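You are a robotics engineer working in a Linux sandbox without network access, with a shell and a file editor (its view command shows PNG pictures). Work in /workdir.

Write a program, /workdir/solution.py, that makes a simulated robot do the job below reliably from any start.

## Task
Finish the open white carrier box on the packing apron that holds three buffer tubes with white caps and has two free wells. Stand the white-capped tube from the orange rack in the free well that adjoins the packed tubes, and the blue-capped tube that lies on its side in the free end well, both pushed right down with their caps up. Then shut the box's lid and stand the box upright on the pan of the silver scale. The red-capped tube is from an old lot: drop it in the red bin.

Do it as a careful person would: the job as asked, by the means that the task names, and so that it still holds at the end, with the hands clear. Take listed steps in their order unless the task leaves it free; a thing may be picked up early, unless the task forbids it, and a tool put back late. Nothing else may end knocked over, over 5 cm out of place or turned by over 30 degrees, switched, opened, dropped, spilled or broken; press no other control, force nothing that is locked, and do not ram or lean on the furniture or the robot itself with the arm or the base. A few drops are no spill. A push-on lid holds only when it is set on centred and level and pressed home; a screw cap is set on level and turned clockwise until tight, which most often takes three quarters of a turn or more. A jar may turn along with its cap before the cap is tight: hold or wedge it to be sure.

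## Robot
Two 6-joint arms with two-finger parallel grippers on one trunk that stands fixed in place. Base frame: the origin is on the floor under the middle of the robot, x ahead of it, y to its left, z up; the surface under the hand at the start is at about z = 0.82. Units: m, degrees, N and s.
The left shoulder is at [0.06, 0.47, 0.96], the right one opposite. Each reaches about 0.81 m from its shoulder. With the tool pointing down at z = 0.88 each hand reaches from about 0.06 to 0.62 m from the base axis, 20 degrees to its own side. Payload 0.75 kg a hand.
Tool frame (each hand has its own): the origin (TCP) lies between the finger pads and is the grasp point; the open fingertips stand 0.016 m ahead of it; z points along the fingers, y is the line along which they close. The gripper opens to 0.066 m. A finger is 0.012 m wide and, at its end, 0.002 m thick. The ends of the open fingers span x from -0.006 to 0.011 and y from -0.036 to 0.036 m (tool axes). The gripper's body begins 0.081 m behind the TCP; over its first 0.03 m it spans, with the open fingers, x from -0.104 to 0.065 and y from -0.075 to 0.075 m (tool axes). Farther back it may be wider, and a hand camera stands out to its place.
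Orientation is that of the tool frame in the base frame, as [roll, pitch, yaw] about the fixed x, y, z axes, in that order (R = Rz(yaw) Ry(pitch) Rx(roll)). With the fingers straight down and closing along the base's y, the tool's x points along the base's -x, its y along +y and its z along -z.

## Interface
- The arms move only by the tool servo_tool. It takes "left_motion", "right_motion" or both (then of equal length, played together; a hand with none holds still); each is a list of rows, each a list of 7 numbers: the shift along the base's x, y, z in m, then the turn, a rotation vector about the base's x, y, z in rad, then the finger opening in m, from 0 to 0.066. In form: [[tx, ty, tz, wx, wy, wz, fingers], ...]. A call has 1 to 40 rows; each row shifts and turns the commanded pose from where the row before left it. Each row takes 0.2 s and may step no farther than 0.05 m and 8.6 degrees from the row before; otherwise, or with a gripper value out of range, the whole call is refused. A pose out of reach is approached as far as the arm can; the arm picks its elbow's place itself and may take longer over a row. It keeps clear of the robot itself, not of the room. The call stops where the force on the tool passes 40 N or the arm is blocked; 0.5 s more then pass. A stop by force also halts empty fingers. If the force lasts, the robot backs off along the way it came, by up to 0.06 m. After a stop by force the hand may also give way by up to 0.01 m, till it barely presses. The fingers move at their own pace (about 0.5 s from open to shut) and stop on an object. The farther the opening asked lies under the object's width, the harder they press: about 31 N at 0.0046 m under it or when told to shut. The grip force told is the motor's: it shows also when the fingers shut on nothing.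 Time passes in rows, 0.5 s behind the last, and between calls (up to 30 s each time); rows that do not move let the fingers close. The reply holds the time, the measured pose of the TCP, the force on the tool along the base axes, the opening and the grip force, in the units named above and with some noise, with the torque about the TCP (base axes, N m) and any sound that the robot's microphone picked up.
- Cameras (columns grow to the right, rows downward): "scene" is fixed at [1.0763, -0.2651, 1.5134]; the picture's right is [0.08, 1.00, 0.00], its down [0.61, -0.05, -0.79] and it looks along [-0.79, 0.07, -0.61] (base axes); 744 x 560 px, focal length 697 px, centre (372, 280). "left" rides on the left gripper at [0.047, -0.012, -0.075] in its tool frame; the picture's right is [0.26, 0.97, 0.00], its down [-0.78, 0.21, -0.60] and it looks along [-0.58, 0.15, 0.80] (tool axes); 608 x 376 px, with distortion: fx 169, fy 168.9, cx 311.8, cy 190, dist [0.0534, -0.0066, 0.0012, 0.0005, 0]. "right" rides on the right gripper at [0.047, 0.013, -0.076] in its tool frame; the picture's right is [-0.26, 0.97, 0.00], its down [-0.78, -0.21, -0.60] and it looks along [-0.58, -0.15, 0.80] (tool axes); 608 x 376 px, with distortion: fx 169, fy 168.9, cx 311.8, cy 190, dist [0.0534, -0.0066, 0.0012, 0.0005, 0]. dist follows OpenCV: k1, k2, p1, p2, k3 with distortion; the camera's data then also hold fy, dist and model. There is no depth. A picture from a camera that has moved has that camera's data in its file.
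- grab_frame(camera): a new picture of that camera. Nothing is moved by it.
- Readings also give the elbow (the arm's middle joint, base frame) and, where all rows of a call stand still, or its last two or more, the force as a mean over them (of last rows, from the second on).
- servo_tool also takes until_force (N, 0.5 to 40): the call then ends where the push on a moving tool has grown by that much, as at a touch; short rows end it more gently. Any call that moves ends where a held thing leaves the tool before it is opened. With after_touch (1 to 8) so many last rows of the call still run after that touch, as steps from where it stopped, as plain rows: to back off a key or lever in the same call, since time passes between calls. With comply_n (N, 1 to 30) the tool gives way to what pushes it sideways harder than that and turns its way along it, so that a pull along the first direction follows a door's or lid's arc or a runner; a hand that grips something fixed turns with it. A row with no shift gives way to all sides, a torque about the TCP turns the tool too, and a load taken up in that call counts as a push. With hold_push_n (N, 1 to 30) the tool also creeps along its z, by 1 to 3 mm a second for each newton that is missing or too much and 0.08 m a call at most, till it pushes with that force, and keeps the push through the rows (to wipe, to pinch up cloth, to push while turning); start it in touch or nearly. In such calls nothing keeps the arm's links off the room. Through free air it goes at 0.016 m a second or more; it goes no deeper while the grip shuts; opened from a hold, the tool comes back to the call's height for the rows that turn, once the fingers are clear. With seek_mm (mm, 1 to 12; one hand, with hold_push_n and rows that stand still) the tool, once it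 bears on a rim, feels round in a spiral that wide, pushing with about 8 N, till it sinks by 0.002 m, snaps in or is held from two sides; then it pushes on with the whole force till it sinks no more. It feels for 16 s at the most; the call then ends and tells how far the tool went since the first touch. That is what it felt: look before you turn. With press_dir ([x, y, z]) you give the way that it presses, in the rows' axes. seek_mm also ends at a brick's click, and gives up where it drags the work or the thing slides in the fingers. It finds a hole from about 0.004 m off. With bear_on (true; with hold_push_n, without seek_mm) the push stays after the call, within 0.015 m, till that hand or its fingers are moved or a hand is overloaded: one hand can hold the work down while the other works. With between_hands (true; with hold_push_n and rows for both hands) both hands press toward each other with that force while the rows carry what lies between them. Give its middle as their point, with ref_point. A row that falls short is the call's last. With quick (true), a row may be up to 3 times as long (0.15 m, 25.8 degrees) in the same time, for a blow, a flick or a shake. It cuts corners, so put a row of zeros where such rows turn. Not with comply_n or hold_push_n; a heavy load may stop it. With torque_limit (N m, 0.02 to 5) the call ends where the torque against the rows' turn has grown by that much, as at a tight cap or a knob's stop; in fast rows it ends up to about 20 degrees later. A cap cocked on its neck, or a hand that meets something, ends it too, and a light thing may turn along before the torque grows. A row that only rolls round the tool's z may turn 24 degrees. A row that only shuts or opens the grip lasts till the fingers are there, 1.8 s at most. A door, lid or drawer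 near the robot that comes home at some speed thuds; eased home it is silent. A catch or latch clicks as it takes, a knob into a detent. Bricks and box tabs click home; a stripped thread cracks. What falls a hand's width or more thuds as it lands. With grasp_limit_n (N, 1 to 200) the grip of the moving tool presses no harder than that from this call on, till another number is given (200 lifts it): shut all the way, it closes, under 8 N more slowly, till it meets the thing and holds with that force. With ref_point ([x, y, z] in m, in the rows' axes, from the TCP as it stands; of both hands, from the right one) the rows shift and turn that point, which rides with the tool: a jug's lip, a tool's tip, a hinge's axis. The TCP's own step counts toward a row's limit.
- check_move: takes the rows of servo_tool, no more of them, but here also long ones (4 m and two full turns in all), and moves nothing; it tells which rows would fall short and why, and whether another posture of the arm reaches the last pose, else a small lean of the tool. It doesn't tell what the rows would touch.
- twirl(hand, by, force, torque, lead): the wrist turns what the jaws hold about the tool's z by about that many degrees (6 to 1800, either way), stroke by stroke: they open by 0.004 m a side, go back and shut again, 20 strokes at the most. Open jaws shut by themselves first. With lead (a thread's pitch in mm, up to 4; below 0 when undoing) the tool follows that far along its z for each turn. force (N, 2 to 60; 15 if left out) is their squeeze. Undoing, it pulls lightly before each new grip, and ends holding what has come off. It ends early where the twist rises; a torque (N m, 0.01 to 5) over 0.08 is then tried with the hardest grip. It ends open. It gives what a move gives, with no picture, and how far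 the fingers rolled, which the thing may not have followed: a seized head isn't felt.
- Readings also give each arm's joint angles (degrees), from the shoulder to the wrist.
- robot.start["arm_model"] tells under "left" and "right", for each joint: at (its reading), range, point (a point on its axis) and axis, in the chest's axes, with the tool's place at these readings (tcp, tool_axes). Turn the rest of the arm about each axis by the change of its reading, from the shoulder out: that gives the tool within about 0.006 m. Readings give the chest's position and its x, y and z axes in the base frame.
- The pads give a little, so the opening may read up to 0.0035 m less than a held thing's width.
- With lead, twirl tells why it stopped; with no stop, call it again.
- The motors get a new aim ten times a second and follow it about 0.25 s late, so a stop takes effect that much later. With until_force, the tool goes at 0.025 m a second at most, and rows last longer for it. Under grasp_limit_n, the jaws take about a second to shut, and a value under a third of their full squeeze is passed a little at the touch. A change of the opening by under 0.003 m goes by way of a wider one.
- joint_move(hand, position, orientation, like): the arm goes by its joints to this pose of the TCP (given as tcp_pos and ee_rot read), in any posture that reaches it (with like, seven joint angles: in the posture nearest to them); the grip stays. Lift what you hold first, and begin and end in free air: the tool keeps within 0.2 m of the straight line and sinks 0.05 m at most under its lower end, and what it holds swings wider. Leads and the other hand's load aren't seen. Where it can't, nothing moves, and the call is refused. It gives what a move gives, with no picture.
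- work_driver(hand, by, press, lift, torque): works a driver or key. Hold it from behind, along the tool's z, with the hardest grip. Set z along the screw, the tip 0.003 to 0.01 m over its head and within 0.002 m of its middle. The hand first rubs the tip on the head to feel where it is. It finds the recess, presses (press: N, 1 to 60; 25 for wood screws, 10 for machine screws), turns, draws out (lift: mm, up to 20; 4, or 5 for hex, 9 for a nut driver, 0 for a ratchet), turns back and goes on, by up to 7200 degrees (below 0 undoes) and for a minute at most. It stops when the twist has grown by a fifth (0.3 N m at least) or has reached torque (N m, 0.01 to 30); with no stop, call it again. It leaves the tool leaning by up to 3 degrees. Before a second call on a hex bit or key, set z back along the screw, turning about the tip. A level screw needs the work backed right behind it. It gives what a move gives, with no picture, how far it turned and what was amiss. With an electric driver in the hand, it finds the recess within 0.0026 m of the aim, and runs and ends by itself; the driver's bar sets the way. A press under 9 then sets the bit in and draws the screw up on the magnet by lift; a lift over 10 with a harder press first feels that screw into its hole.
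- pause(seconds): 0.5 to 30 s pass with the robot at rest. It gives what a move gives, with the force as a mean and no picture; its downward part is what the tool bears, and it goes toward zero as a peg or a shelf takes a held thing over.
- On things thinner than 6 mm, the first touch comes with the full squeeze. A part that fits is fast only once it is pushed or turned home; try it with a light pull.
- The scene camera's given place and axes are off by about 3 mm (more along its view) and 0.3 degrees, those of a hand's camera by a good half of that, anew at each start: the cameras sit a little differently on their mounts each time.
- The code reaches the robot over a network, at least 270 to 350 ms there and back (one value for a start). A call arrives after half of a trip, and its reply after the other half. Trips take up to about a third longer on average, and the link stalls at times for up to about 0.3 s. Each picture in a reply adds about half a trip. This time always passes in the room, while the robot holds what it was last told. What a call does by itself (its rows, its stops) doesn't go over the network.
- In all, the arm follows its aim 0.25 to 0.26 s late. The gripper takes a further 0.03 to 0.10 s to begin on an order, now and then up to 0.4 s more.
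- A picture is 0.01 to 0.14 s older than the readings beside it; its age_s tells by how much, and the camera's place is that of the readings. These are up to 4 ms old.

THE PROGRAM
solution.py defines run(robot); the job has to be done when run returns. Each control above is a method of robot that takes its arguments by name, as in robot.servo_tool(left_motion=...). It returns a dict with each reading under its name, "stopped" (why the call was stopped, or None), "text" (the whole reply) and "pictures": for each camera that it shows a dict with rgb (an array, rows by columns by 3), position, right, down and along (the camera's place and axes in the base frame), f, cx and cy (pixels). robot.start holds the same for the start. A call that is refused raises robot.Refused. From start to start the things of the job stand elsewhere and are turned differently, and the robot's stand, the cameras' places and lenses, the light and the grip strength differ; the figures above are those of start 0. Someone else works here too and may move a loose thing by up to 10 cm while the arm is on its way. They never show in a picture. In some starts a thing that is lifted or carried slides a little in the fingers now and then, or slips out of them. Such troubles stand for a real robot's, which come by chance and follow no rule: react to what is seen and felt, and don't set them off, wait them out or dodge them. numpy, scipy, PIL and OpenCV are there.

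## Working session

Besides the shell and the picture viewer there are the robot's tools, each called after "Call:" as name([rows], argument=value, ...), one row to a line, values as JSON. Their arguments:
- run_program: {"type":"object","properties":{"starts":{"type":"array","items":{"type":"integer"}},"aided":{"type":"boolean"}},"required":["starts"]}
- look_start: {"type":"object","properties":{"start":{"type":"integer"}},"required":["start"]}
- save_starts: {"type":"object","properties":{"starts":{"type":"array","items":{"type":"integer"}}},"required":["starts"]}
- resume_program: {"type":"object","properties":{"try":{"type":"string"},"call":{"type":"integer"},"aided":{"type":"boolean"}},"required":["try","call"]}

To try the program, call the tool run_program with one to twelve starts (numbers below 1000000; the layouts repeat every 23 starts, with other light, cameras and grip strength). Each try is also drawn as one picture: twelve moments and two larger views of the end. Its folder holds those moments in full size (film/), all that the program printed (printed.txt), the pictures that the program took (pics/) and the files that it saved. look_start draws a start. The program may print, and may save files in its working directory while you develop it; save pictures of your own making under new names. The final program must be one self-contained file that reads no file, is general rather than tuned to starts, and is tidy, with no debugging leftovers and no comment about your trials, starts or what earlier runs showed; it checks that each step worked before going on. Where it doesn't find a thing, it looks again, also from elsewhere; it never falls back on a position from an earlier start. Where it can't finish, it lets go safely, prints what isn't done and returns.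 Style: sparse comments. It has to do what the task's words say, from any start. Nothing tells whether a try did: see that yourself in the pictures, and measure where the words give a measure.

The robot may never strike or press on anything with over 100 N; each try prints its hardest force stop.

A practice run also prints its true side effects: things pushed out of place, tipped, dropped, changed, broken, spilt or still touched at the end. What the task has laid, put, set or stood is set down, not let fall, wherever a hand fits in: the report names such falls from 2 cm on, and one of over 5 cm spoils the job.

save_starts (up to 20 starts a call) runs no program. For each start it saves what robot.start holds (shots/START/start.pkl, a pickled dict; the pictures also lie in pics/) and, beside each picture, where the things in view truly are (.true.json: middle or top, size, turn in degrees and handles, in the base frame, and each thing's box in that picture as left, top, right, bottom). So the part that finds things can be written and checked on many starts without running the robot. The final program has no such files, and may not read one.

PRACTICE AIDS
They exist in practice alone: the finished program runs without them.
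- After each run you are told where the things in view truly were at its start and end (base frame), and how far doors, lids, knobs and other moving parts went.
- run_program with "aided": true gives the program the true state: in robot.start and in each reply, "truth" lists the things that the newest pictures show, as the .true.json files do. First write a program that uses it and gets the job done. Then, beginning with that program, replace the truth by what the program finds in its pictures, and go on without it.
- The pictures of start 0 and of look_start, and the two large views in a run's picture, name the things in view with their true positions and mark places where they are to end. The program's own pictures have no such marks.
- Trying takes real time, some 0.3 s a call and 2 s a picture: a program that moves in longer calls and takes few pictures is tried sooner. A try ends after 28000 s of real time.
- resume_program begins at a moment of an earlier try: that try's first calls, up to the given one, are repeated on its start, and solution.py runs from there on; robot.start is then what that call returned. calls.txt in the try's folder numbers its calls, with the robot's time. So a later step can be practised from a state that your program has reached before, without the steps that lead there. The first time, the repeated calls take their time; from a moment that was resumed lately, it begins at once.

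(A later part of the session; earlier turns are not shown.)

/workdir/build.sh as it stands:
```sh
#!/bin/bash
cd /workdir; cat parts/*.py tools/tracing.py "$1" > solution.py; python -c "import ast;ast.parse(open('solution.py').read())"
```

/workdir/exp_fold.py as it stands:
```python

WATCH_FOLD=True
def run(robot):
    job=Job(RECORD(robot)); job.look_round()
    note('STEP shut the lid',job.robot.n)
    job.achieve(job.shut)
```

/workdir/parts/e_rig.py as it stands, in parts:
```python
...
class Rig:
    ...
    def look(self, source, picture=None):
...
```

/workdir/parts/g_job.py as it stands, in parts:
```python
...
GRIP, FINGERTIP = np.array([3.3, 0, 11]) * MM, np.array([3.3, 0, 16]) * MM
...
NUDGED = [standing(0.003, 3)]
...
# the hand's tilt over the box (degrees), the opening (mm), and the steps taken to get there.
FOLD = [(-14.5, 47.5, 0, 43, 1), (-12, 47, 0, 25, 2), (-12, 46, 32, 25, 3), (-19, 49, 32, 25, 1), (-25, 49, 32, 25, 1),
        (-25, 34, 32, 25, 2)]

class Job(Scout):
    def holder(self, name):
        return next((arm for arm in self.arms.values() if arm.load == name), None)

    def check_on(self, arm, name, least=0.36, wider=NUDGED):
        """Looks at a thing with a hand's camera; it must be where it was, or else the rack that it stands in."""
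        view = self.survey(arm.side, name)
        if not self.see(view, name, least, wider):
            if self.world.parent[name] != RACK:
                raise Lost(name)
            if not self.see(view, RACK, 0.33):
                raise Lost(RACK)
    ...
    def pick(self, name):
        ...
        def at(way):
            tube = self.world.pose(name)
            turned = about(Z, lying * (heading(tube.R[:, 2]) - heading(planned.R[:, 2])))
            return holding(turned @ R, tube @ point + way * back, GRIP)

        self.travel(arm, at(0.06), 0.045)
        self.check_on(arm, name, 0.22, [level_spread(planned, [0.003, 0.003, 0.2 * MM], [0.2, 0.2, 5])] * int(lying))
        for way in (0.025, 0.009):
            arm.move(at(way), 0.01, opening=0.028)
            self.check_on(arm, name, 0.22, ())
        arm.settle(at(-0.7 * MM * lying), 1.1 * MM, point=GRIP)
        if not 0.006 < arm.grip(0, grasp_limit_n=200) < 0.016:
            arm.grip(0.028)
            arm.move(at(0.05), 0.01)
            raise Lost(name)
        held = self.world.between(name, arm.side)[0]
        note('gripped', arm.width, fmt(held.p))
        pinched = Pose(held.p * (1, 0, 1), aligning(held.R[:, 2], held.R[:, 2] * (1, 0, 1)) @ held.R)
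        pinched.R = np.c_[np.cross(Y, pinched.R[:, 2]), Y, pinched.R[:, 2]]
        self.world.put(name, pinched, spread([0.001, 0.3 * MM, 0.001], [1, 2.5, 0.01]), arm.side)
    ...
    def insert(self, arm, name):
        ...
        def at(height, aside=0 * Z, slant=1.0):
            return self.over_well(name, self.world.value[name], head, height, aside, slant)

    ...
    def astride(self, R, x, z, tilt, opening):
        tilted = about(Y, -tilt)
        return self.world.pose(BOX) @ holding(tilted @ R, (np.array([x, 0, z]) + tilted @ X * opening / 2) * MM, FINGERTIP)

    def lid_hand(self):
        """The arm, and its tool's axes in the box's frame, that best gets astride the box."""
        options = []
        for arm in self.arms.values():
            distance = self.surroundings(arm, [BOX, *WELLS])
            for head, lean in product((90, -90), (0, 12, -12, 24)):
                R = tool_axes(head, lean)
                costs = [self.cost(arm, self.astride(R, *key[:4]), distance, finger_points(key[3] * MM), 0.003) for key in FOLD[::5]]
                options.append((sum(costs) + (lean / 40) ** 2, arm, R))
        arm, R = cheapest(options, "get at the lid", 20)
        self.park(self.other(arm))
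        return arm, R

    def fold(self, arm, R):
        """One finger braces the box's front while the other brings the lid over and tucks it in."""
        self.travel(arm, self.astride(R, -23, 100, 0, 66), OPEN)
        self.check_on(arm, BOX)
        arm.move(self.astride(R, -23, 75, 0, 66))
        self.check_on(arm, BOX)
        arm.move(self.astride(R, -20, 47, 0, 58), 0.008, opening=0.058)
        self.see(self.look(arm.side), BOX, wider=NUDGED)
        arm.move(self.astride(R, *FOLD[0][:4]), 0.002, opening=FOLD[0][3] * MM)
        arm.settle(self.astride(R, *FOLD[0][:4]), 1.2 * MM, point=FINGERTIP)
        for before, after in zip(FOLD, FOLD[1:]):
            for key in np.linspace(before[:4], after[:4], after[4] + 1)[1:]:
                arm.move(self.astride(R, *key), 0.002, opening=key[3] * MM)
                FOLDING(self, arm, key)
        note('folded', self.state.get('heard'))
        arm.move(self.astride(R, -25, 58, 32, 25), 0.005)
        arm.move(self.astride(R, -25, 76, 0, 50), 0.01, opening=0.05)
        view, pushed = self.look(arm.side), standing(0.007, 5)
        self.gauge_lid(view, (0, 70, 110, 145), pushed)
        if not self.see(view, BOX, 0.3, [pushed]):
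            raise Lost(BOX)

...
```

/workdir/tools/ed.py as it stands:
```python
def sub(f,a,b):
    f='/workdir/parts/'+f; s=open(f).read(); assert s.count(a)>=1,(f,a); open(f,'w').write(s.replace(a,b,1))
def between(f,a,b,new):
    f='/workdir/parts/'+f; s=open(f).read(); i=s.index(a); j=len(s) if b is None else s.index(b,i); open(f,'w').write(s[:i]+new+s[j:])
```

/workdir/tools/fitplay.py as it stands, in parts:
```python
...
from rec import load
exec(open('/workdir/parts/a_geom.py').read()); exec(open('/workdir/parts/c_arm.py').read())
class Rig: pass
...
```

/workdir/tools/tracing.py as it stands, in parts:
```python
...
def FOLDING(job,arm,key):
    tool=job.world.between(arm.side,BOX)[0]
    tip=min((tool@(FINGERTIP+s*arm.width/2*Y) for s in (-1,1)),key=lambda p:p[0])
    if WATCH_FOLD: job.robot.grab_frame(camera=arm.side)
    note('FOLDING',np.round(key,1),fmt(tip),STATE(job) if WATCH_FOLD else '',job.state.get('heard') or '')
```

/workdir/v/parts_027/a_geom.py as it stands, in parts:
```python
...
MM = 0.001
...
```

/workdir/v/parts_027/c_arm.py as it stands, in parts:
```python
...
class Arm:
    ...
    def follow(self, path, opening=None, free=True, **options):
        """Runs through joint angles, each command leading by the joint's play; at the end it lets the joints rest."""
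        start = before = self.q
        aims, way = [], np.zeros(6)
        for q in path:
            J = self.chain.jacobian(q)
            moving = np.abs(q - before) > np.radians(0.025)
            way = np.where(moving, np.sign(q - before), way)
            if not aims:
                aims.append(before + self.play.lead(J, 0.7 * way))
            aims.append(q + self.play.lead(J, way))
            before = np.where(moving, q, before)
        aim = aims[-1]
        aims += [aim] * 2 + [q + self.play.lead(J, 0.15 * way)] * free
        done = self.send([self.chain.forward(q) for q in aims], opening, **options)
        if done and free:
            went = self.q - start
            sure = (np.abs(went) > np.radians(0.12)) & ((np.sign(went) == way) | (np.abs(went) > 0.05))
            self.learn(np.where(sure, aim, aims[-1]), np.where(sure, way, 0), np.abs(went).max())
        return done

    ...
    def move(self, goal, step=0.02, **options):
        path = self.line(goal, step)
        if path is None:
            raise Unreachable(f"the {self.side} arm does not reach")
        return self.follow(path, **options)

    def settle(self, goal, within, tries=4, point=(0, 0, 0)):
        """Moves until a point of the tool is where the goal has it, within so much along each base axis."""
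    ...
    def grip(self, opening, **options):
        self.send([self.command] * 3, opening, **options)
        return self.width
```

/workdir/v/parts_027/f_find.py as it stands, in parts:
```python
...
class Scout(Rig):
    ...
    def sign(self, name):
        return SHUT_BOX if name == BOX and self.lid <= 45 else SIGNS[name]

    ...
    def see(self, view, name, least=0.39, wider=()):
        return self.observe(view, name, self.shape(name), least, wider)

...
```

```bash
cd /workdir && cp -r parts v/parts_030 && python - <<'E'
import sys; sys.path.insert(0,'tools')
from ed import *
sub('c_arm.py',"""            sure = (np.abs(went) > np.radians(0.12)) & ((np.sign(went) == way) | (np.abs(went) > 0.05))
""","""            moved, urged = np.abs(went) > np.radians(0.12), (path[-1] - start) * way > np.radians(0.2)
            sure = np.where(moved, (np.sign(went) == way) | (np.abs(went) > 0.05), urged)
""")
sub('g_job.py',"""        arm.settle(at(-0.7 * MM * lying), 1.1 * MM, point=GRIP)
""","""        arm.settle(at(0.004 * lying), 1.1 * MM, point=GRIP)
        if lying:
            arm.move(at(-0.0015), 0.003, free=False)
""")
between('g_job.py',"FOLD = [","\n\n\nclass Job","""FOLD = [(-8.5, 47.5, 0, 25, 0), (-8.5, 46, 32, 25, 3), (-15.5, 49, 32, 25, 1), (-21.5, 49, 32, 25, 1), (-21.5, 34, 32, 25, 2)]""")
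sub('g_job.py',"for key in FOLD[::5]]","for key in FOLD[::4]]")
between('g_job.py',"        arm.move(self.astride(R, -20, 47, 0, 58), 0.008","        for before, after in zip(FOLD","""        arm.move(self.astride(R, -20, 43, 0, 58), 0.008, opening=0.058)
        self.see(self.look(arm.side), BOX, wider=NUDGED)
        arm.move(self.astride(R, -18, 47.5, 0, 44), 0.002, opening=0.044)
        arm.settle(self.astride(R, -18, 47.5, 0, 44), 1.2 * MM, point=FINGERTIP)
        for opening in (39, 34, 29.5, 25):
            arm.grip(opening * MM)
            FOLDING(self, arm, np.array([4 - opening / 2, 47.5, 0, opening]))
""")
sub('g_job.py',"self.astride(R, -25, 58, 32, 25)","self.astride(R, -21.5, 58, 32, 25)")
sub('g_job.py',"self.astride(R, -25, 76, 0, 50)","self.astride(R, -21.5, 76, 0, 50)")
E
cat tools/tracing.py; ./build.sh exp_fold.py
```

```text
# development only: appended to the program
import sys; sys.path.insert(0,'/workdir/tools')
from rec import Rec,note
from mont import lab
import os
_n=[0]
def fmt(d): return '[%s]'%' '.join('%.1f'%x for x in np.asarray(d)*np.r_[[1e3]*3,[57.3]*3][:len(d)])
def TRACE(rig,view,name,shape,found,least):
    k=getattr(rig.robot,'n',0); _n[0]+=1
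    note('  see',k,view.camera[0],name.split('-')[0],'%.2f/%.2f'%(found.score,found.merit),'n%d'%found.seen,fmt(found.revision[2]),'wide' if np.ndim(found.loose) else '','' if found.merit>least else 'REJECT')
    import pickle
    with open('seen.pkl','ab') as f: pickle.dump((k,view.camera,name,found.merit,(view.pose.p,view.pose.R),(found.pose.p,found.pose.R),np.packbits(view.free)),f)
    rows,at,_,_=in_picture(view,found.pose,shape(found.pose.inv@view.pose.p))
    if not len(at): return
    c=(at.min(0)+at.max(0))/2; half=(at.max(0)-at.min(0)).max()/2+14; size=360; s=size/(2*half)
    M=np.array([[s,0,size/2-s*c[0]],[0,s,size/2-s*c[1]]])
    im=cv2.warpAffine(np.ascontiguousarray(view.rgb[...,::-1]),M,(size,size),flags=cv2.INTER_CUBIC)
    for u in at: cv2.circle(im,tuple(np.round((M@[*u,1])*16).astype(int)),16,(0,160,0) if found.merit>least else (0,0,255),-1,cv2.LINE_AA,4)
    os.makedirs('tr',exist_ok=True)
    cv2.imwrite('tr/%03d_%03d_%s_%s.jpg'%(k,_n[0],view.camera[0],name.split('-')[0].replace(' ','')),lab(im,'%d %s %s %.2f'%(k,view.camera[0],name,found.merit)))
def tlist(T): return T['things'] if isinstance(T,dict) else T
def MISS(arm,miss): note('    miss',arm.side[0],fmt(miss),arm.rig.state['stopped'] or '')
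def TRUTH(rig,name,near=None):
    T=[t for t in tlist(getattr(rig.robot,'truth',None) or []) if t['name'].startswith(name)]
    if near is not None and T: T=[min(T,key=lambda t:norm(np.array(t.get('centre',t.get('top')))-near))]
    return [(t.get('centre',t.get('top')),t.get('tilt',t.get('now')),t.get('yaw')) for t in T]
def PLAN(what,cost,choice): note('PLAN',what,'%.2f'%cost,[getattr(c,'side',None) or (np.round(c,2).tolist() if np.ndim(c)==0 and not isinstance(c,Pose) else ('h%.0f l%.0f'%(heading(c[:,2]),angle(c[:,2],-Z)) if np.ndim(c)==2 else '')) for c in choice])
def STATE(job):
    b=job.world.pose('box').p
    return TRUTH(job,'carrier',b)+TRUTH(job,'box lid',b)
def STOP(arm): note('STOPPED',arm.side,arm.rig.robot.n,arm.rig.state['stopped'],arm.width,arm.value('ft_force'),arm.rig.state.get('heard'))
def ROUTE(arm,lift,spare,ends): note('    route',arm.side[0],lift,'%.3f'%spare,np.round(ends,3))
def HUNT(rig,view,name,fits):
    k=rig.robot.n; _n[0]+=1
    note('HUNT',k,view.camera[0],name,' | '.join('%.2f%s (%.3f %.3f %.0f)'%(f.merit,'c%.2f'%f.caps if hasattr(f,'caps') else '',*f.pose.p[:2],heading(f.pose.R[:,2 if name in CAPS else 0])) for f in fits[:4]))
    im=np.ascontiguousarray(view.rgb[...,::-1]); shape=rig.bare_shape(name)
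    for f,c in list(zip(fits,((0,160,0),(255,0,0),(0,0,255))))[::-1]:
        for u in in_picture(view,f.pose,shape(f.pose.inv@view.pose.p))[1]: cv2.circle(im,tuple(np.round(u*16).astype(int)),8,c,-1,cv2.LINE_AA,4)
    os.makedirs('hunt',exist_ok=True)
    cv2.imwrite('hunt/%03d_%03d_%s_%s.jpg'%(k,_n[0],view.camera[0],name.split('-')[0].replace(' ','')),lab(im,'%d %s %s'%(k,name,' '.join('%.2f'%f.merit for f in fits[:3]))))
    with open('hunts.pkl','ab') as f: pickle.dump((k,view.camera,name,(view.pose.p,view.pose.R),np.packbits(view.free)),f)
import pickle
RECORD=Rec
WATCH_FOLD=False
def FOLDING(job,arm,key):
    tool=job.world.between(arm.side,BOX)[0]
    tip=min((tool@(FINGERTIP+s*arm.width/2*Y) for s in (-1,1)),key=lambda p:p[0])
    if WATCH_FOLD: job.robot.grab_frame(camera=arm.side)
    note('FOLDING',np.round(key,1),fmt(tip),STATE(job) if WATCH_FOLD else '',job.state.get('heard') or '')
```

Call:
run_program(starts=[64,50,57,46,59,66], aided=true)

```text
start 64: the program ran to its end; ended at 146 s after 49 calls; force stops 0; side effects: none; picture: runs/031_start64/film.png
truly, at the start (base frame, m): packed small tube middle [0.636, -0.062, 0.846], turned -90.0 degrees; fourth well of the carrier box in dial pocket 3 top [0.4, 0.115, 0.822], turned -90.0 degrees; loose small tube middle [0.433, -0.023, 0.826], turned 0.0 degrees; last well of the carrier box in dial pocket 3 top [0.4, 0.1, 0.822], turned -90.0 degrees; box lid middle [0.417, 0.13, 0.883], turned to 120.0 degrees (shut 0.0, open 115.0); carrier box middle [0.4, 0.13, 0.845], turned -90.0 degrees; check scale pan top [0.368, -0.13, 0.838], turned -90.0 degrees; red-capped old-lot tube middle [0.53, -0.281, 0.83], turned -101.0 degrees; reject bin middle [0.366, -0.355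, 0.855], turned 143.0 degrees; check scale tare button middle [0.292, -0.175, 0.839], slid to -0.0 (shut 0.0, open 0.002); check scale middle [0.35, -0.13, 0.829], turned -90.0 degrees; packed small tube middle [0.4, 0.13, 0.845], turned -16.0 degrees; packed small tube middle [0.4, 0.145, 0.845], turned -53.0 degrees; packed small tube middle [0.4, 0.16, 0.845], turned -90.0 degrees; box lid middle [0.567, 0.05, 0.889], turned to 120.0 degrees (shut 0.0, open 115.0); carrier box middle [0.55, 0.05, 0.851], turned -90.0 degrees
truly, at the end (base frame, m): packed small tube middle [0.636, -0.062, 0.846], turned -90.0 degrees; fourth well of the carrier box in dial pocket 3 top [0.407, 0.111, 0.822], turned -90.0 degrees; loose small tube middle [0.433, -0.023, 0.826], turned 0.0 degrees; last well of the carrier box in dial pocket 3 top [0.407, 0.096, 0.822], turned -90.0 degrees; box lid middle [0.405, 0.126, 0.871], turned to -0.0 degrees (shut 0.0, open 115.0); carrier box middle [0.407, 0.126, 0.845], turned -90.0 degrees; check scale pan top [0.368, -0.13, 0.838], turned -90.0 degrees; red-capped old-lot tube middle [0.53, -0.281, 0.83], turned -101.0 degrees; reject bin middle [0.366, -0.355, 0.855], turned 143.0 degrees; carrier box middle [0.55, 0.05, 0.851], turned -90.0 degrees; box lid middle [0.567, 0.05, 0.889], turned to 120.0 degrees (shut 0.0, open 115.0); check scale middle [0.35, -0.13, 0.829], turned -90.0 degrees; check scale tare button middle [0.292, -0.175, 0.839], slid to -0.0 (shut 0.0, open 0.002); hex key middle [0.7, 0.21, 0.822], turned -100.0 degrees; print button middle [0.513, -0.515, 0.9], slid to -0.0 (shut 0.0, open 0.004); tube rack middle [0.645, -0.115, 0.831], turned -94.0 degrees
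truly, parts that move: box lid turns from 0 (shut) to 115 (open) degrees: 120 at the start, 120 to 120 on the way, 120 at the end; check scale tare button slides from 0 (shut) to 2 (open) mm: -0 at the start, -0 to -0 on the way, -0 at the end; box lid turns from 0 (shut) to 115 (open) degrees: 120 at the start, 120 to 120 on the way, 120 at the end; box lid turns from 0 (shut) to 115 (open) degrees: 120 at the start, 120 to 120 on the way, 120 at the end; print button slides from 0 (shut) to 4 (open) mm: -0 at the start, -0 to -0 on the way, -0 at the end; index button slides from 0 (shut) to 4 (open) mm: -0 at the start, -0 to -0 on the way, -0 at the end; check button slides from 0 (shut) to 4 (open) mm: -0 at the start, -0 to -0 on the way, -0 at the end; reset button slides from 0 (shut) to 4 (open) mm: -0 at the start, -0 to -0 on the way, -0 at the end

start 50: the program ran to its end; ended at 145 s after 47 calls; force stops 0; side effects: none; picture: runs/031_start50/film.png
truly, at the start (base frame, m): packed small tube middle [0.636, -0.062, 0.846], turned -90.0 degrees; fourth well of the carrier box in dial pocket 3 top [0.4, 0.115, 0.822], turned -90.0 degrees; loose small tube middle [0.433, -0.023, 0.826], turned 0.0 degrees; last well of the carrier box in dial pocket 3 top [0.4, 0.1, 0.822], turned -90.0 degrees; box lid middle [0.417, 0.13, 0.883], turned to 120.0 degrees (shut 0.0, open 115.0); carrier box middle [0.4, 0.13, 0.845], turned -90.0 degrees; check scale pan top [0.368, -0.13, 0.838], turned -90.0 degrees; red-capped old-lot tube middle [0.53, -0.281, 0.83], turned -101.0 degrees; reject bin middle [0.368, -0.348, 0.855], turned -4.0 degrees; check scale tare button middle [0.292, -0.175, 0.839], slid to -0.0 (shut 0.0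, open 0.002); check scale middle [0.35, -0.13, 0.829], turned -90.0 degrees; packed small tube middle [0.4, 0.13, 0.845], turned -16.0 degrees; packed small tube middle [0.4, 0.145, 0.845], turned -53.0 degrees; packed small tube middle [0.4, 0.16, 0.845], turned -90.0 degrees; box lid middle [0.567, 0.05, 0.889], turned to 120.0 degrees (shut 0.0, open 115.0); carrier box middle [0.55, 0.05, 0.851], turned -90.0 degrees
truly, at the end (base frame, m): packed small tube middle [0.636, -0.062, 0.846], turned -90.0 degrees; fourth well of the carrier box in dial pocket 3 top [0.403, 0.113, 0.822], turned -90.0 degrees; loose small tube middle [0.433, -0.023, 0.826], turned 0.0 degrees; last well of the carrier box in dial pocket 3 top [0.403, 0.098, 0.822], turned -90.0 degrees; box lid middle [0.4, 0.128, 0.871], turned to -0.0 degrees (shut 0.0, open 115.0); carrier box middle [0.403, 0.128, 0.845], turned -90.0 degrees; check scale pan top [0.368, -0.13, 0.838], turned -90.0 degrees; red-capped old-lot tube middle [0.53, -0.281, 0.83], turned -101.0 degrees; reject bin middle [0.368, -0.348, 0.855], turned -4.0 degrees; carrier box middle [0.55, 0.05, 0.851], turned -90.0 degrees; box lid middle [0.567, 0.05, 0.889], turned to 120.0 degrees (shut 0.0, open 115.0); top drawer middle [0.342, 0.19, 0.655], slid to 0.0 (shut 0.0, open 0.34); check scale middle [0.35, -0.13, 0.829], turned -90.0 degrees; check scale tare button middle [0.292, -0.175, 0.839], slid to -0.0 (shut 0.0, open 0.002); hex key middle [0.7, 0.21, 0.822], turned -100.0 degrees; print button middle [0.513, -0.515, 0.9], slid to -0.0 (shut 0.0, open 0.004)
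truly, parts that move: box lid turns from 0 (shut) to 115 (open) degrees: 120 at the start, 113.4 to 120 on the way, 113.4 at the end; check scale tare button slides from 0 (shut) to 2 (open) mm: -0 at the start, -0 to -0 on the way, -0 at the end; box lid turns from 0 (shut) to 115 (open) degrees: 120 at the start, 120 to 120 on the way, 120 at the end; index button slides from 0 (shut) to 4 (open) mm: -0 at the start, -0 to -0 on the way, -0 at the end; box lid turns from 0 (shut) to 115 (open) degrees: 120 at the start, 120 to 120 on the way, 120 at the end; print button slides from 0 (shut) to 4 (open) mm: -0 at the start, -0 to -0 on the way, -0 at the end; check button slides from 0 (shut) to 4 (open) mm: -0 at the start, -0 to -0 on the way, -0 at the end; reset button slides from 0 (shut) to 4 (open) mm: -0 at the start, -0 to -0 on the way, -0 at the end

start 57: the program ran to its end; ended at 143 s after 50 calls; force stops 0; side effects: none; picture: runs/031_start57/film.png
truly, at the start (base frame, m): packed small tube middle [0.636, -0.062, 0.846], turned -90.0 degrees; fourth well of the carrier box in dial pocket 3 top [0.4, 0.115, 0.822], turned -90.0 degrees; loose small tube middle [0.433, -0.023, 0.826], turned 0.0 degrees; last well of the carrier box in dial pocket 3 top [0.4, 0.1, 0.822], turned -90.0 degrees; box lid middle [0.417, 0.13, 0.883], turned to 120.0 degrees (shut 0.0, open 115.0); carrier box middle [0.4, 0.13, 0.845], turned -90.0 degrees; check scale pan top [0.368, -0.13, 0.838], turned -90.0 degrees; red-capped old-lot tube middle [0.53, -0.281, 0.83], turned -101.0 degrees; reject bin middle [0.363, -0.379, 0.855], turned -75.0 degrees; check scale tare button middle [0.292, -0.175, 0.839], slid to -0.0 (shut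 0.0, open 0.002); check scale middle [0.35, -0.13, 0.829], turned -90.0 degrees; packed small tube middle [0.4, 0.13, 0.845], turned -16.0 degrees; packed small tube middle [0.4, 0.145, 0.845], turned -53.0 degrees; packed small tube middle [0.4, 0.16, 0.845], turned -90.0 degrees; box lid middle [0.567, 0.05, 0.889], turned to 120.0 degrees (shut 0.0, open 115.0); carrier box middle [0.55, 0.05, 0.851], turned -90.0 degrees
truly, at the end (base frame, m): packed small tube middle [0.636, -0.062, 0.846], turned -90.0 degrees; fourth well of the carrier box in dial pocket 3 top [0.406, 0.11, 0.822], turned -90.0 degrees; loose small tube middle [0.433, -0.023, 0.826], turned 0.0 degrees; last well of the carrier box in dial pocket 3 top [0.406, 0.095, 0.822], turned -90.0 degrees; box lid middle [0.404, 0.125, 0.871], turned to -0.0 degrees (shut 0.0, open 115.0); carrier box middle [0.406, 0.125, 0.845], turned -90.0 degrees; check scale pan top [0.368, -0.13, 0.838], turned -90.0 degrees; red-capped old-lot tube middle [0.53, -0.281, 0.83], turned -101.0 degrees; reject bin middle [0.363, -0.379, 0.855], turned -75.0 degrees; carrier box middle [0.55, 0.05, 0.851], turned -90.0 degrees; box lid middle [0.567, 0.05, 0.889], turned to 120.0 degrees (shut 0.0, open 115.0); check scale middle [0.35, -0.13, 0.829], turned -90.0 degrees; check scale tare button middle [0.292, -0.175, 0.839], slid to -0.0 (shut 0.0, open 0.002); hex key middle [0.7, 0.21, 0.822], turned -100.0 degrees; check button middle [0.546, 0.449, 0.895], slid to -0.0 (shut 0.0, open 0.004); tube rack middle [0.645, -0.115, 0.831], turned -94.0 degrees
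truly, parts that move: box lid turns from 0 (shut) to 115 (open) degrees: 120 at the start, 120 to 120 on the way, 120 at the end; check scale tare button slides from 0 (shut) to 2 (open) mm: -0 at the start, -0 to -0 on the way, -0 at the end; box lid turns from 0 (shut) to 115 (open) degrees: 120 at the start, 120 to 120 on the way, 120 at the end; box lid turns from 0 (shut) to 115 (open) degrees: 120 at the start, 120 to 120 on the way, 120 at the end; check button slides from 0 (shut) to 4 (open) mm: -0 at the start, -0 to -0 on the way, -0 at the end; index button slides from 0 (shut) to 4 (open) mm: -0 at the start, -0 to -0 on the way, -0 at the end; print button slides from 0 (shut) to 4 (open) mm: -0 at the start, -0 to -0 on the way, -0 at the end; reset button slides from 0 (shut) to 4 (open) mm: -0 at the start, -0 to -0 on the way, -0 at the end

start 46: the program ran to its end; ended at 169 s after 50 calls; force stops 0; side effects: none; picture: runs/031_start46/film.png
truly, at the start (base frame, m): packed small tube middle [0.636, -0.112, 0.846], turned -90.0 degrees; fourth well of the carrier box in dial pocket 3 top [0.4, 0.065, 0.822], turned -90.0 degrees; loose small tube middle [0.433, -0.073, 0.826], turned 0.0 degrees; last well of the carrier box in dial pocket 3 top [0.4, 0.05, 0.822], turned -90.0 degrees; box lid middle [0.417, 0.08, 0.883], turned to 120.0 degrees (shut 0.0, open 115.0); carrier box middle [0.4, 0.08, 0.845], turned -90.0 degrees; check scale pan top [0.368, -0.18, 0.838], turned -90.0 degrees; red-capped old-lot tube middle [0.53, -0.331, 0.83], turned -101.0 degrees; reject bin middle [0.351, -0.458, 0.855], turned 18.0 degrees; check scale tare button middle [0.292, -0.225, 0.839], slid to -0.0 (shut 0.0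, open 0.002); packed small tube middle [0.4, 0.08, 0.845], turned -16.0 degrees; packed small tube middle [0.4, 0.095, 0.845], turned -53.0 degrees; packed small tube middle [0.4, 0.11, 0.845], turned -90.0 degrees; check scale middle [0.35, -0.18, 0.829], turned -90.0 degrees; steel tray middle [0.535, -0.335, 0.828], turned -95.0 degrees; box lid middle [0.567, 0.0, 0.889], turned to 120.0 degrees (shut 0.0, open 115.0)
truly, at the end (base frame, m): packed small tube middle [0.636, -0.112, 0.846], turned -90.0 degrees; fourth well of the carrier box in dial pocket 3 top [0.402, 0.063, 0.822], turned -90.0 degrees; loose small tube middle [0.433, -0.073, 0.826], turned 0.0 degrees; last well of the carrier box in dial pocket 3 top [0.402, 0.048, 0.822], turned -90.0 degrees; box lid middle [0.399, 0.078, 0.871], turned to -0.0 degrees (shut 0.0, open 115.0); carrier box middle [0.402, 0.078, 0.845], turned -90.0 degrees; check scale pan top [0.368, -0.18, 0.838], turned -90.0 degrees; red-capped old-lot tube middle [0.53, -0.331, 0.83], turned -101.0 degrees; reject bin middle [0.351, -0.458, 0.855], turned 18.0 degrees; carrier box middle [0.55, 0.0, 0.851], turned -90.0 degrees; box lid middle [0.567, 0.0, 0.889], turned to 120.0 degrees (shut 0.0, open 115.0); check scale middle [0.35, -0.18, 0.829], turned -90.0 degrees; top drawer middle [0.342, 0.14, 0.655], slid to 0.0 (shut 0.0, open 0.34); check scale tare button middle [0.292, -0.225, 0.839], slid to -0.0 (shut 0.0, open 0.002); hex key middle [0.7, 0.16, 0.822], turned -100.0 degrees; check button middle [0.546, 0.399, 0.895], slid to -0.0 (shut 0.0, open 0.004)
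truly, parts that move: box lid turns from 0 (shut) to 115 (open) degrees: 120 at the start, 113.3 to 120 on the way, 113.3 at the end; check scale tare button slides from 0 (shut) to 2 (open) mm: -0 at the start, -0 to -0 on the way, -0 at the end; box lid turns from 0 (shut) to 115 (open) degrees: 120 at the start, 120 to 120 on the way, 120 at the end; print button slides from 0 (shut) to 4 (open) mm: -0 at the start, -0 to -0 on the way, -0 at the end; box lid turns from 0 (shut) to 115 (open) degrees: 120 at the start, 120 to 120 on the way, 120 at the end; index button slides from 0 (shut) to 4 (open) mm: -0 at the start, -0 to -0 on the way, -0 at the end; reset button slides from 0 (shut) to 4 (open) mm: -0 at the start, -0 to -0 on the way, -0 at the end; emergency stop button slides from 0 (shut) to 7 (open) mm: 0 at the start, 0 to 0 on the way, 0 at the end

start 59: the program ran to its end; ended at 124 s after 47 calls; force stops 0; side effects: none; picture: runs/031_start59/film.png
truly, at the start (base frame, m): packed small tube middle [0.636, -0.112, 0.846], turned -90.0 degrees; fourth well of the carrier box in dial pocket 3 top [0.4, 0.065, 0.822], turned -90.0 degrees; loose small tube middle [0.433, -0.073, 0.826], turned 0.0 degrees; last well of the carrier box in dial pocket 3 top [0.4, 0.05, 0.822], turned -90.0 degrees; box lid middle [0.417, 0.08, 0.883], turned to 120.0 degrees (shut 0.0, open 115.0); carrier box middle [0.4, 0.08, 0.845], turned -90.0 degrees; check scale pan top [0.368, -0.18, 0.838], turned -90.0 degrees; red-capped old-lot tube middle [0.53, -0.331, 0.83], turned -101.0 degrees; reject bin middle [0.299, -0.353, 0.855], turned -76.0 degrees; check scale tare button middle [0.292, -0.225, 0.839], slid to -0.0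 (shut 0.0, open 0.002); check scale middle [0.35, -0.18, 0.829], turned -90.0 degrees; packed small tube middle [0.4, 0.08, 0.845], turned -16.0 degrees; packed small tube middle [0.4, 0.095, 0.845], turned -53.0 degrees; packed small tube middle [0.4, 0.11, 0.845], turned -90.0 degrees; steel tray middle [0.535, -0.335, 0.828], turned -95.0 degrees; box lid middle [0.567, 0.0, 0.889], turned to 120.0 degrees (shut 0.0, open 115.0)
truly, at the end (base frame, m): packed small tube middle [0.636, -0.112, 0.846], turned -90.0 degrees; fourth well of the carrier box in dial pocket 3 top [0.402, 0.064, 0.822], turned -90.0 degrees; loose small tube middle [0.433, -0.073, 0.826], turned 0.0 degrees; last well of the carrier box in dial pocket 3 top [0.402, 0.049, 0.822], turned -90.0 degrees; box lid middle [0.4, 0.079, 0.871], turned to -0.0 degrees (shut 0.0, open 115.0); carrier box middle [0.402, 0.079, 0.845], turned -90.0 degrees; check scale pan top [0.368, -0.18, 0.838], turned -90.0 degrees; red-capped old-lot tube middle [0.53, -0.331, 0.83], turned -101.0 degrees; reject bin middle [0.299, -0.353, 0.855], turned -76.0 degrees; carrier box middle [0.55, 0.0, 0.851], turned -90.0 degrees; box lid middle [0.567, 0.0, 0.889], turned to 120.0 degrees (shut 0.0, open 115.0); check scale middle [0.35, -0.18, 0.829], turned -90.0 degrees; check scale tare button middle [0.292, -0.225, 0.839], slid to -0.0 (shut 0.0, open 0.002); hex key middle [0.7, 0.16, 0.822], turned -100.0 degrees; print button middle [0.513, -0.565, 0.9], slid to -0.0 (shut 0.0, open 0.004); tube rack middle [0.645, -0.165, 0.831], turned -94.0 degrees
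truly, parts that move: box lid turns from 0 (shut) to 115 (open) degrees: 120 at the start, 112.6 to 120 on the way, 112.6 at the end; check scale tare button slides from 0 (shut) to 2 (open) mm: -0 at the start, -0 to -0 on the way, -0 at the end; box lid turns from 0 (shut) to 115 (open) degrees: 120 at the start, 120 to 120 on the way, 120 at the end; box lid turns from 0 (shut) to 115 (open) degrees: 99.5 at the start, 68.8 to 99.5 on the way, 68.8 at the end; box lid turns from 0 (shut) to 115 (open) degrees: 60 at the start, 24.5 to 60 on the way, 24.5 at the end; box lid turns from 0 (shut) to 115 (open) degrees: 10.8 at the start, 10.7 to 10.8 on the way, 10.7 at the end; box lid turns from 0 (shut) to 115 (open) degrees: -0 at the start, -0 to -0 on the way, -0 at the end; box lid turns from 0 (shut) to 115 (open) degrees: -0 at the start, -0 to -0 on the way, -0 at the end

start 66: the program ran to its end; ended at 149 s after 50 calls; force stops 0; side effects: none; picture: runs/031_start66/film.png
truly, at the start (base frame, m): packed small tube middle [0.636, 0.138, 0.846], turned -90.0 degrees; fourth well of the carrier box in dial pocket 3 top [0.4, 0.315, 0.822], turned -90.0 degrees; loose small tube middle [0.433, 0.177, 0.826], turned 0.0 degrees; last well of the carrier box in dial pocket 3 top [0.4, 0.3, 0.822], turned -90.0 degrees; box lid middle [0.417, 0.33, 0.883], turned to 120.0 degrees (shut 0.0, open 115.0); carrier box middle [0.4, 0.33, 0.845], turned -90.0 degrees; check scale pan top [0.368, 0.07, 0.838], turned -90.0 degrees; red-capped old-lot tube middle [0.53, -0.081, 0.83], turned -101.0 degrees; reject bin middle [0.303, -0.179, 0.855], turned 35.0 degrees; print button middle [0.513, -0.315, 0.9], slid to -0.0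 (shut 0.0, open 0.004); packed small tube middle [0.4, 0.36, 0.845], turned -90.0 degrees; packed small tube middle [0.4, 0.345, 0.845], turned -53.0 degrees; packed small tube middle [0.4, 0.33, 0.845], turned -16.0 degrees; label printer plug middle [0.602, -0.477, 0.872], turned -90.0 degrees; label printer cord middle [0.546, -0.422, 0.831]; shipping carton left flap middle [0.462, -0.719, 0.904], turned to 7.0 degrees (shut -90.0, open 60.0)
truly, at the end (base frame, m): packed small tube middle [0.636, 0.138, 0.846], turned -90.0 degrees; fourth well of the carrier box in dial pocket 3 top [0.409, 0.312, 0.822], turned -90.0 degrees; loose small tube middle [0.433, 0.177, 0.826], turned 0.0 degrees; last well of the carrier box in dial pocket 3 top [0.409, 0.297, 0.822], turned -90.0 degrees; box lid middle [0.407, 0.327, 0.871], turned to -0.0 degrees (shut 0.0, open 115.0); carrier box middle [0.409, 0.327, 0.845], turned -90.0 degrees; check scale pan top [0.368, 0.07, 0.838], turned -90.0 degrees; red-capped old-lot tube middle [0.53, -0.081, 0.83], turned -101.0 degrees; reject bin middle [0.303, -0.179, 0.855], turned 35.0 degrees; carrier box middle [0.55, 0.25, 0.851], turned -90.0 degrees; box lid middle [0.567, 0.25, 0.889], turned to 120.0 degrees (shut 0.0, open 115.0); check scale middle [0.35, 0.07, 0.829], turned -90.0 degrees; top drawer middle [0.342, 0.39, 0.655], slid to 0.0 (shut 0.0, open 0.34); check scale tare button middle [0.292, 0.025, 0.839], slid to -0.0 (shut 0.0, open 0.002); hex key middle [0.7, 0.41, 0.822], turned -100.0 degrees; tube rack middle [0.645, 0.085, 0.831], turned -94.0 degrees
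truly, parts that move: box lid turns from 0 (shut) to 115 (open) degrees: 120 at the start, 120 to 120 on the way, 120 at the end; print button slides from 0 (shut) to 4 (open) mm: -0 at the start, -0 to -0 on the way, -0 at the end; shipping carton left flap turns from -90 (shut) to 60 (open) degrees: 7 at the start, 7 to 7 on the way, 7 at the end; box lid turns from 0 (shut) to 115 (open) degrees: 120 at the start, 120 to 120 on the way, 120 at the end; box lid turns from 0 (shut) to 115 (open) degrees: 120 at the start, 120 to 120 on the way, 120 at the end; check scale tare button slides from 0 (shut) to 2 (open) mm: -0 at the start, -0 to -0 on the way, -0 at the end; top drawer slides from 0 (shut) to 340 (open) mm: 0 at the start, 0 to 0 on the way, 0 at the end; box lid turns from 0 (shut) to 115 (open) degrees: 112.2 at the start, 112.2 to 112.2 on the way, 112.2 at the end
```

```bash
cd /workdir && for d in runs/031*; do echo == $d; sed -n '/STEP shut/,$p' $d/notes.txt | grep -a "FOLDING\|miss\|LID\|pressed" | cut -c1-200; done
```

```text
== runs/031_start46
    miss l [-2.3 2.4 -5.8] 
    miss l [-0.5 0.5 -0.4] 
FOLDING [-15.5  47.5   0.   39. ] [-15.8 0.5 47.5] [([0.4, 0.08, 0.845], 0, -90.0), ([0.417, 0.08, 0.883], 120.0, None)] 
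FOLDING [-13.   47.5   0.   34. ] [-13.4 0.3 47.7] [([0.4, 0.08, 0.845], 0, -90.0), ([0.417, 0.08, 0.883], 120.0, None)] 
FOLDING [-10.8  47.5   0.   29.5] [-11.1 0.1 47.9] [([0.4, 0.08, 0.846], 0, -90.0), ([0.416, 0.08, 0.884], 113.3, None)] 
FOLDING [-8.5 47.5  0.  25. ] [-9.0 0.5 48.5] [([0.403, 0.08, 0.845], 0, -89.0), ([0.414, 0.08, 0.884], 95.8, None)] 
FOLDING [-8.5 47.  10.7 25. ] [-8.9 0.2 47.8] [([0.404, 0.08, 0.845], 0, -89.0), ([0.412, 0.08, 0.884], 80.7, None)] 
FOLDING [-8.5 46.5 21.3 25. ] [-7.4 -0.5 47.5] [([0.404, 0.08, 0.846], 0, -90.0), ([0.41, 0.08, 0.884], 70.3, None)] 
FOLDING [-8.5 46.  32.  25. ] [-8.7 -0.6 45.9] [([0.405, 0.08, 0.845], 0, -90.0), ([0.409, 0.08, 0.882], 58.2, None)] 
FOLDING [-15.5  49.   32.   25. ] [-15.4 1.5 49.7] [([0.405, 0.08, 0.845], 0, -90.0), ([0.406, 0.08, 0.88], 44.5, None)] 
FOLDING [-21.5  49.   32.   25. ] [-22.3 0.8 49.6] [([0.405, 0.08, 0.845], 0, -90.0), ([0.404, 0.08, 0.877], 29.3, None)] 
FOLDING [-21.5  41.5  32.   25. ] [-21.3 0.2 42.3] [([0.402, 0.079, 0.847], 7, -90.0), ([0.396, 0.079, 0.874], 11.2, None)] 
FOLDING [-21.5  34.   32.   25. ] [-18.8 -0.0 38.7] [([0.402, 0.079, 0.845], 1, -90.0), ([0.399, 0.079, 0.871], -0.0, None)] thud
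LID [0.76 0.28 0.2  0.2 ] [([0.401, 0.08, 0.845], 0, -90.0), ([0.398, 0.08, 0.871], -0.0, None)]
    miss l [-0.9 0.7 4.2] 
    miss l [-0.5 1.2 0.0] 
    miss l [0.3 0.7 0.1] 
pressed [-3.2 -1.2 51.7] [ 7.4 -7.2 13.8]
LID [0.69 0.6  0.35] [([0.402, 0.078, 0.845], 0, -90.0), ([0.399, 0.078, 0.871], -0.0, None)]
== runs/031_start50
    miss l [-0.6 1.1 -6.6] 
    miss l [0.2 -0.4 -0.5] 
FOLDING [-15.5  47.5   0.   39. ] [-15.3 -0.3 46.9] [([0.4, 0.13, 0.845], 0, -90.0), ([0.417, 0.13, 0.883], 120.0, None)] 
FOLDING [-13.   47.5   0.   34. ] [-12.9 -0.2 46.8] [([0.4, 0.13, 0.845], 0, -90.0), ([0.417, 0.13, 0.883], 120.0, None)] 
FOLDING [-10.8  47.5   0.   29.5] [-11.3 0.3 47.2] [([0.4, 0.13, 0.846], 0, -90.0), ([0.416, 0.13, 0.884], 113.4, None)] 
FOLDING [-8.5 47.5  0.  25. ] [-8.5 0.1 47.6] [([0.403, 0.13, 0.846], 1, -89.0), ([0.415, 0.13, 0.884], 97.7, None)] 
FOLDING [-8.5 47.  10.7 25. ] [-9.0 -0.4 48.2] [([0.403, 0.13, 0.845], 0, -89.0), ([0.412, 0.13, 0.884], 84.1, None)] 
FOLDING [-8.5 46.5 21.3 25. ] [-8.5 0.1 47.6] [([0.403, 0.13, 0.845], 0, -90.0), ([0.409, 0.13, 0.884], 71.1, None)] 
FOLDING [-8.5 46.  32.  25. ] [-8.1 -0.2 47.1] [([0.404, 0.13, 0.845], 0, -90.0), ([0.408, 0.13, 0.883], 63.7, None)] 
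FOLDING [-15.5  49.   32.   25. ] [-15.1 1.1 48.0] [([0.404, 0.13, 0.845], 0, -90.0), ([0.404, 0.13, 0.879], 39.5, None)] 
FOLDING [-21.5  49.   32.   25. ] [-21.4 -0.8 48.8] [([0.404, 0.13, 0.845], 0, -90.0), ([0.403, 0.13, 0.877], 30.6, None)] 
FOLDING [-21.5  41.5  32.   25. ] [-19.7 0.1 42.5] [([0.402, 0.13, 0.846], 3, -90.0), ([0.399, 0.13, 0.874], 13.7, None)] 
FOLDING [-21.5  34.   32.   25. ] [-19.7 -0.6 38.5] [([0.402, 0.129, 0.845], 1, -90.0), ([0.399, 0.129, 0.87], -0.0, None)] thud
LID [0.81 0.37 0.23 0.22] [([0.401, 0.13, 0.845], 0, -90.0), ([0.399, 0.13, 0.871], -0.0, None)]
    miss l [-0.1 0.2 3.2] 
    miss l [-1.0 0.8 -0.4] 
pressed [-3.9 -0.9 52.3] [ 1.3 -1.2 13.7]
LID [0.65 0.55 0.3 ] [([0.403, 0.128, 0.845], 0, -90.0), ([0.4, 0.128, 0.871], -0.0, None)]
== runs/031_start57
    miss l [-0.8 -0.5 -8.1] 
    miss l [-0.3 1.1 -2.3] 
    miss l [0.4 0.1 -1.9] 
    miss l [0.8 -0.6 -0.6] 
FOLDING [-15.5  47.5   0.   39. ] [-15.5 -0.5 47.5] [([0.4, 0.13, 0.845], 0, -90.0), ([0.417, 0.13, 0.883], 120.0, None)] 
FOLDING [-13.   47.5   0.   34. ] [-12.1 -0.6 47.8] [([0.4, 0.13, 0.845], 0, -90.0), ([0.417, 0.13, 0.883], 120.0, None)] 
FOLDING [-10.8  47.5   0.   29.5] [-10.5 -0.6 48.8] [([0.401, 0.13, 0.846], 0, -90.0), ([0.416, 0.13, 0.884], 112.2, None)] 
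FOLDING [-8.5 47.5  0.  25. ] [-7.8 -0.8 49.2] [([0.404, 0.13, 0.845], 0, -90.0), ([0.417, 0.13, 0.884], 100.4, None)] 
FOLDING [-8.5 47.  10.7 25. ] [-7.9 -1.6 49.0] [([0.404, 0.13, 0.846], 1, -90.0), ([0.413, 0.13, 0.885], 89.2, None)] 
FOLDING [-8.5 46.5 21.3 25. ] [-9.1 1.4 48.5] [([0.404, 0.13, 0.846], 0, -90.0), ([0.41, 0.13, 0.883], 69.5, None)] 
FOLDING [-8.5 46.  32.  25. ] [-9.0 -0.1 46.8] [([0.404, 0.13, 0.845], 0, -90.0), ([0.408, 0.13, 0.882], 60.5, None)] 
FOLDING [-15.5  49.   32.   25. ] [-14.5 -0.3 51.0] [([0.404, 0.13, 0.845], 0, -90.0), ([0.405, 0.13, 0.88], 46.3, None)] 
FOLDING [-21.5  49.   32.   25. ] [-22.8 1.2 48.0] [([0.403, 0.13, 0.846], 1, -90.0), ([0.401, 0.13, 0.876], 21.5, None)] 
FOLDING [-21.5  41.5  32.   25. ] [-21.6 0.1 42.0] [([0.403, 0.129, 0.845], 0, -90.0), ([0.401, 0.129, 0.871], -0.0, None)] thud
FOLDING [-21.5  34.   32.   25. ] [-19.7 -1.6 40.6] [([0.405, 0.127, 0.845], 0, -90.0), ([0.403, 0.127, 0.87], -0.0, None)] 
LID [0.73 0.36 0.2  0.19] [([0.405, 0.127, 0.845], 0, -90.0), ([0.402, 0.127, 0.871], -0.0, None)]
    miss l [-1.6 -1.2 3.0] 
    miss l [-1.6 1.5 -1.2] 
    miss l [-0.2 -0.1 0.1] 
pressed [-3.3 -2.0 51.9] [ 6.2 -7.8 16.2]
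LID [0.57 0.49 0.27] [([0.406, 0.125, 0.845], 0, -90.0), ([0.404, 0.125, 0.871], -0.0, None)]
== runs/031_start59
    miss l [-0.3 1.0 -2.7] 
    miss l [-0.1 -0.6 1.7] 
    miss l [0.4 0.0 -0.3] 
FOLDING [-15.5  47.5   0.   39. ] [-15.2 0.0 47.2] [([0.4, 0.08, 0.845], 0, -90.0), ([0.417, 0.08, 0.883], 120.0, None)] 
FOLDING [-13.   47.5   0.   34. ] [-12.6 0.0 47.2] [([0.4, 0.08, 0.845], 0, -90.0), ([0.417, 0.08, 0.883], 120.0, None)] 
FOLDING [-10.8  47.5   0.   29.5] [-10.6 0.1 47.2] [([0.4, 0.08, 0.845], 0, -90.0), ([0.416, 0.08, 0.884], 112.6, None)] 
FOLDING [-8.5 47.5  0.  25. ] [-8.2 0.1 47.2] [([0.403, 0.08, 0.845], 0, -89.0), ([0.415, 0.08, 0.884], 99.5, None)] 
FOLDING [-8.5 47.  10.7 25. ] [-8.8 -0.9 46.9] [([0.403, 0.08, 0.846], 0, -90.0), ([0.411, 0.08, 0.884], 79.2, None)] 
FOLDING [-8.5 46.5 21.3 25. ] [-8.5 -0.1 47.7] [([0.403, 0.08, 0.845], 0, -90.0), ([0.409, 0.08, 0.883], 68.8, None)] 
FOLDING [-8.5 46.  32.  25. ] [-8.4 0.6 47.0] [([0.404, 0.08, 0.845], 0, -90.0), ([0.408, 0.08, 0.882], 60.0, None)] 
FOLDING [-15.5  49.   32.   25. ] [-15.0 -0.1 48.9] [([0.404, 0.08, 0.845], 0, -90.0), ([0.404, 0.08, 0.879], 38.2, None)] 
FOLDING [-21.5  49.   32.   25. ] [-21.0 -0.4 48.7] [([0.404, 0.08, 0.845], 0, -90.0), ([0.402, 0.08, 0.876], 24.5, None)] 
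FOLDING [-21.5  41.5  32.   25. ] [-20.4 -0.8 43.7] [([0.401, 0.08, 0.846], 4, -90.0), ([0.397, 0.08, 0.873], 10.7, None)] 
FOLDING [-21.5  34.   32.   25. ] [-18.1 -1.0 40.2] [([0.401, 0.08, 0.845], 1, -90.0), ([0.399, 0.08, 0.87], -0.0, None)] thud
LID [0.74 0.38 0.23 0.23] [([0.401, 0.08, 0.845], 0, -90.0), ([0.399, 0.08, 0.871], -0.0, None)]
    miss l [0.1 -0.2 2.3] 
    miss l [0.8 -0.2 0.8] 
pressed [-3.2 -1.7 53.1] [ 7.5 -7.3 15.8]
LID [0.62 0.51 0.28] [([0.402, 0.079, 0.845], 0, -90.0), ([0.4, 0.079, 0.871], -0.0, None)]
== runs/031_start64
    miss l [-1.0 0.3 -6.1] 
    miss l [1.1 -1.1 1.4] 
    miss l [0.6 -0.5 0.7] 
FOLDING [-15.5  47.5   0.   39. ] [-15.0 -0.5 48.3] [([0.4, 0.13, 0.845], 0, -90.0), ([0.417, 0.13, 0.883], 120.0, None)] 
FOLDING [-13.   47.5   0.   34. ] [-12.4 -0.4 48.3] [([0.4, 0.13, 0.845], 0, -90.0), ([0.417, 0.13, 0.883], 120.0, None)] 
FOLDING [-10.8  47.5   0.   29.5] [-10.7 -0.4 48.4] [([0.401, 0.13, 0.845], 0, -90.0), ([0.416, 0.13, 0.884], 111.0, None)] 
FOLDING [-8.5 47.5  0.  25. ] [-8.2 -0.3 48.4] [([0.403, 0.13, 0.845], 0, -89.0), ([0.416, 0.13, 0.884], 99.7, None)] 
FOLDING [-8.5 47.  10.7 25. ] [-8.3 -0.5 47.6] [([0.404, 0.13, 0.845], 0, -90.0), ([0.413, 0.13, 0.884], 83.2, None)] 
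FOLDING [-8.5 46.5 21.3 25. ] [-8.5 -1.3 46.1] [([0.404, 0.13, 0.845], 0, -90.0), ([0.409, 0.13, 0.883], 68.6, None)] 
FOLDING [-8.5 46.  32.  25. ] [-7.8 0.5 46.6] [([0.404, 0.13, 0.845], 0, -90.0), ([0.408, 0.13, 0.883], 63.1, None)] 
FOLDING [-15.5  49.   32.   25. ] [-16.6 1.9 49.8] [([0.404, 0.13, 0.845], 0, -90.0), ([0.405, 0.13, 0.88], 43.4, None)] 
FOLDING [-21.5  49.   32.   25. ] [-22.2 -0.6 49.8] [([0.404, 0.13, 0.845], 0, -90.0), ([0.403, 0.13, 0.878], 31.2, None)] 
FOLDING [-21.5  41.5  32.   25. ] [-20.8 -0.1 40.6] [([0.404, 0.13, 0.845], 0, -90.0), ([0.402, 0.13, 0.871], 1.4, None)] 
FOLDING [-21.5  34.   32.   25. ] [-19.7 -1.4 39.4] [([0.405, 0.129, 0.845], 0, -90.0), ([0.403, 0.129, 0.87], -0.0, None)] thud
LID [0.71 0.3  0.22 0.21] [([0.405, 0.128, 0.845], 0, -90.0), ([0.403, 0.128, 0.871], -0.0, None)]
    miss l [0.2 -0.9 2.6] 
    miss l [-0.8 0.4 -1.1] 
    miss l [0.1 -0.1 0.5] 
pressed [-2.8 -1.5 52.2] [ 3.5 -4.1 16.1]
LID [0.63 0.52 0.27] [([0.407, 0.126, 0.845], 0, -90.0), ([0.405, 0.126, 0.871], -0.0, None)]
== runs/031_start66
    miss l [-0.0 0.1 -1.4] 
    miss l [0.2 0.9 -0.8] 
FOLDING [-15.5  47.5   0.   39. ] [-15.1 0.8 46.9] [([0.4, 0.33, 0.845], 0, -90.0), ([0.417, 0.33, 0.883], 120.0, None)] 
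FOLDING [-13.   47.5   0.   34. ] [-12.4 0.7 47.0] [([0.4, 0.33, 0.845], 0, -90.0), ([0.417, 0.33, 0.883], 120.0, None)] 
FOLDING [-10.8  47.5   0.   29.5] [-10.5 0.8 47.0] [([0.4, 0.33, 0.846], 1, -90.0), ([0.416, 0.33, 0.884], 112.2, None)] 
FOLDING [-8.5 47.5  0.  25. ] [-7.8 0.8 47.1] [([0.403, 0.33, 0.846], 0, -89.0), ([0.415, 0.33, 0.884], 97.5, None)] 
FOLDING [-8.5 47.  10.7 25. ] [-8.2 0.4 48.3] [([0.403, 0.33, 0.845], 0, -89.0), ([0.412, 0.33, 0.884], 84.9, None)] 
FOLDING [-8.5 46.5 21.3 25. ] [-7.5 0.5 48.3] [([0.404, 0.33, 0.846], 0, -89.0), ([0.41, 0.33, 0.884], 74.1, None)] 
FOLDING [-8.5 46.  32.  25. ] [-7.5 -0.5 45.5] [([0.405, 0.33, 0.845], 0, -89.0), ([0.408, 0.33, 0.882], 56.5, None)] 
FOLDING [-15.5  49.   32.   25. ] [-16.7 0.5 48.5] [([0.405, 0.33, 0.845], 0, -89.0), ([0.404, 0.33, 0.878], 33.2, None)] 
FOLDING [-21.5  49.   32.   25. ] [-20.3 -0.2 50.1] [([0.405, 0.33, 0.845], 0, -89.0), ([0.404, 0.33, 0.877], 28.6, None)] 
FOLDING [-21.5  41.5  32.   25. ] [-21.1 0.8 42.3] [([0.405, 0.33, 0.845], 0, -89.0), ([0.402, 0.33, 0.871], 3.7, None)] 
FOLDING [-21.5  34.   32.   25. ] [-19.2 -1.4 38.8] [([0.407, 0.328, 0.845], 0, -90.0), ([0.405, 0.328, 0.87], -0.0, None)] thud
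LID [0.66 0.4  0.28 0.28] [([0.407, 0.328, 0.845], 0, -90.0), ([0.405, 0.328, 0.871], -0.0, None)]
    miss l [-0.6 1.4 2.9] 
    miss l [-0.3 1.0 -1.1] 
    miss l [0.9 -0.3 1.4] 
    miss l [-0.1 0.3 0.1] 
pressed [-2.6 0.2 51.5] [ 4.5 -1.8 18.1]
LID [0.64 0.54 0.28] [([0.409, 0.327, 0.845], 0, -90.0), ([0.407, 0.327, 0.871], -0.0, None)]
```

```bash
cd /workdir && cp -r parts v/parts_031 && ./build.sh exp0.py && cat tools/s.sh
```

```text
#!/bin/bash
# one-line-per-event summary of runs
for d in runs/$1*; do echo "== ${d#runs/}: $(grep -a "TROUBLE\|FAILED\|STOPPED\|^IN \|SEATED\|^LID\|pressed\|^held" $d/notes.txt | sed 's/ \[(.*//; s/^held \[[^]]*\] \(..\).*/h\1/; s/^pressed \[[^ ]* [^ ]* \([^]]*\)\].*/p\1/; s/IN after /in/; s/SEATED /S/; s/IN BIN \([0-9]*\).*/bin\1/' | cut -c1-90 | paste -sd';')"; done
```

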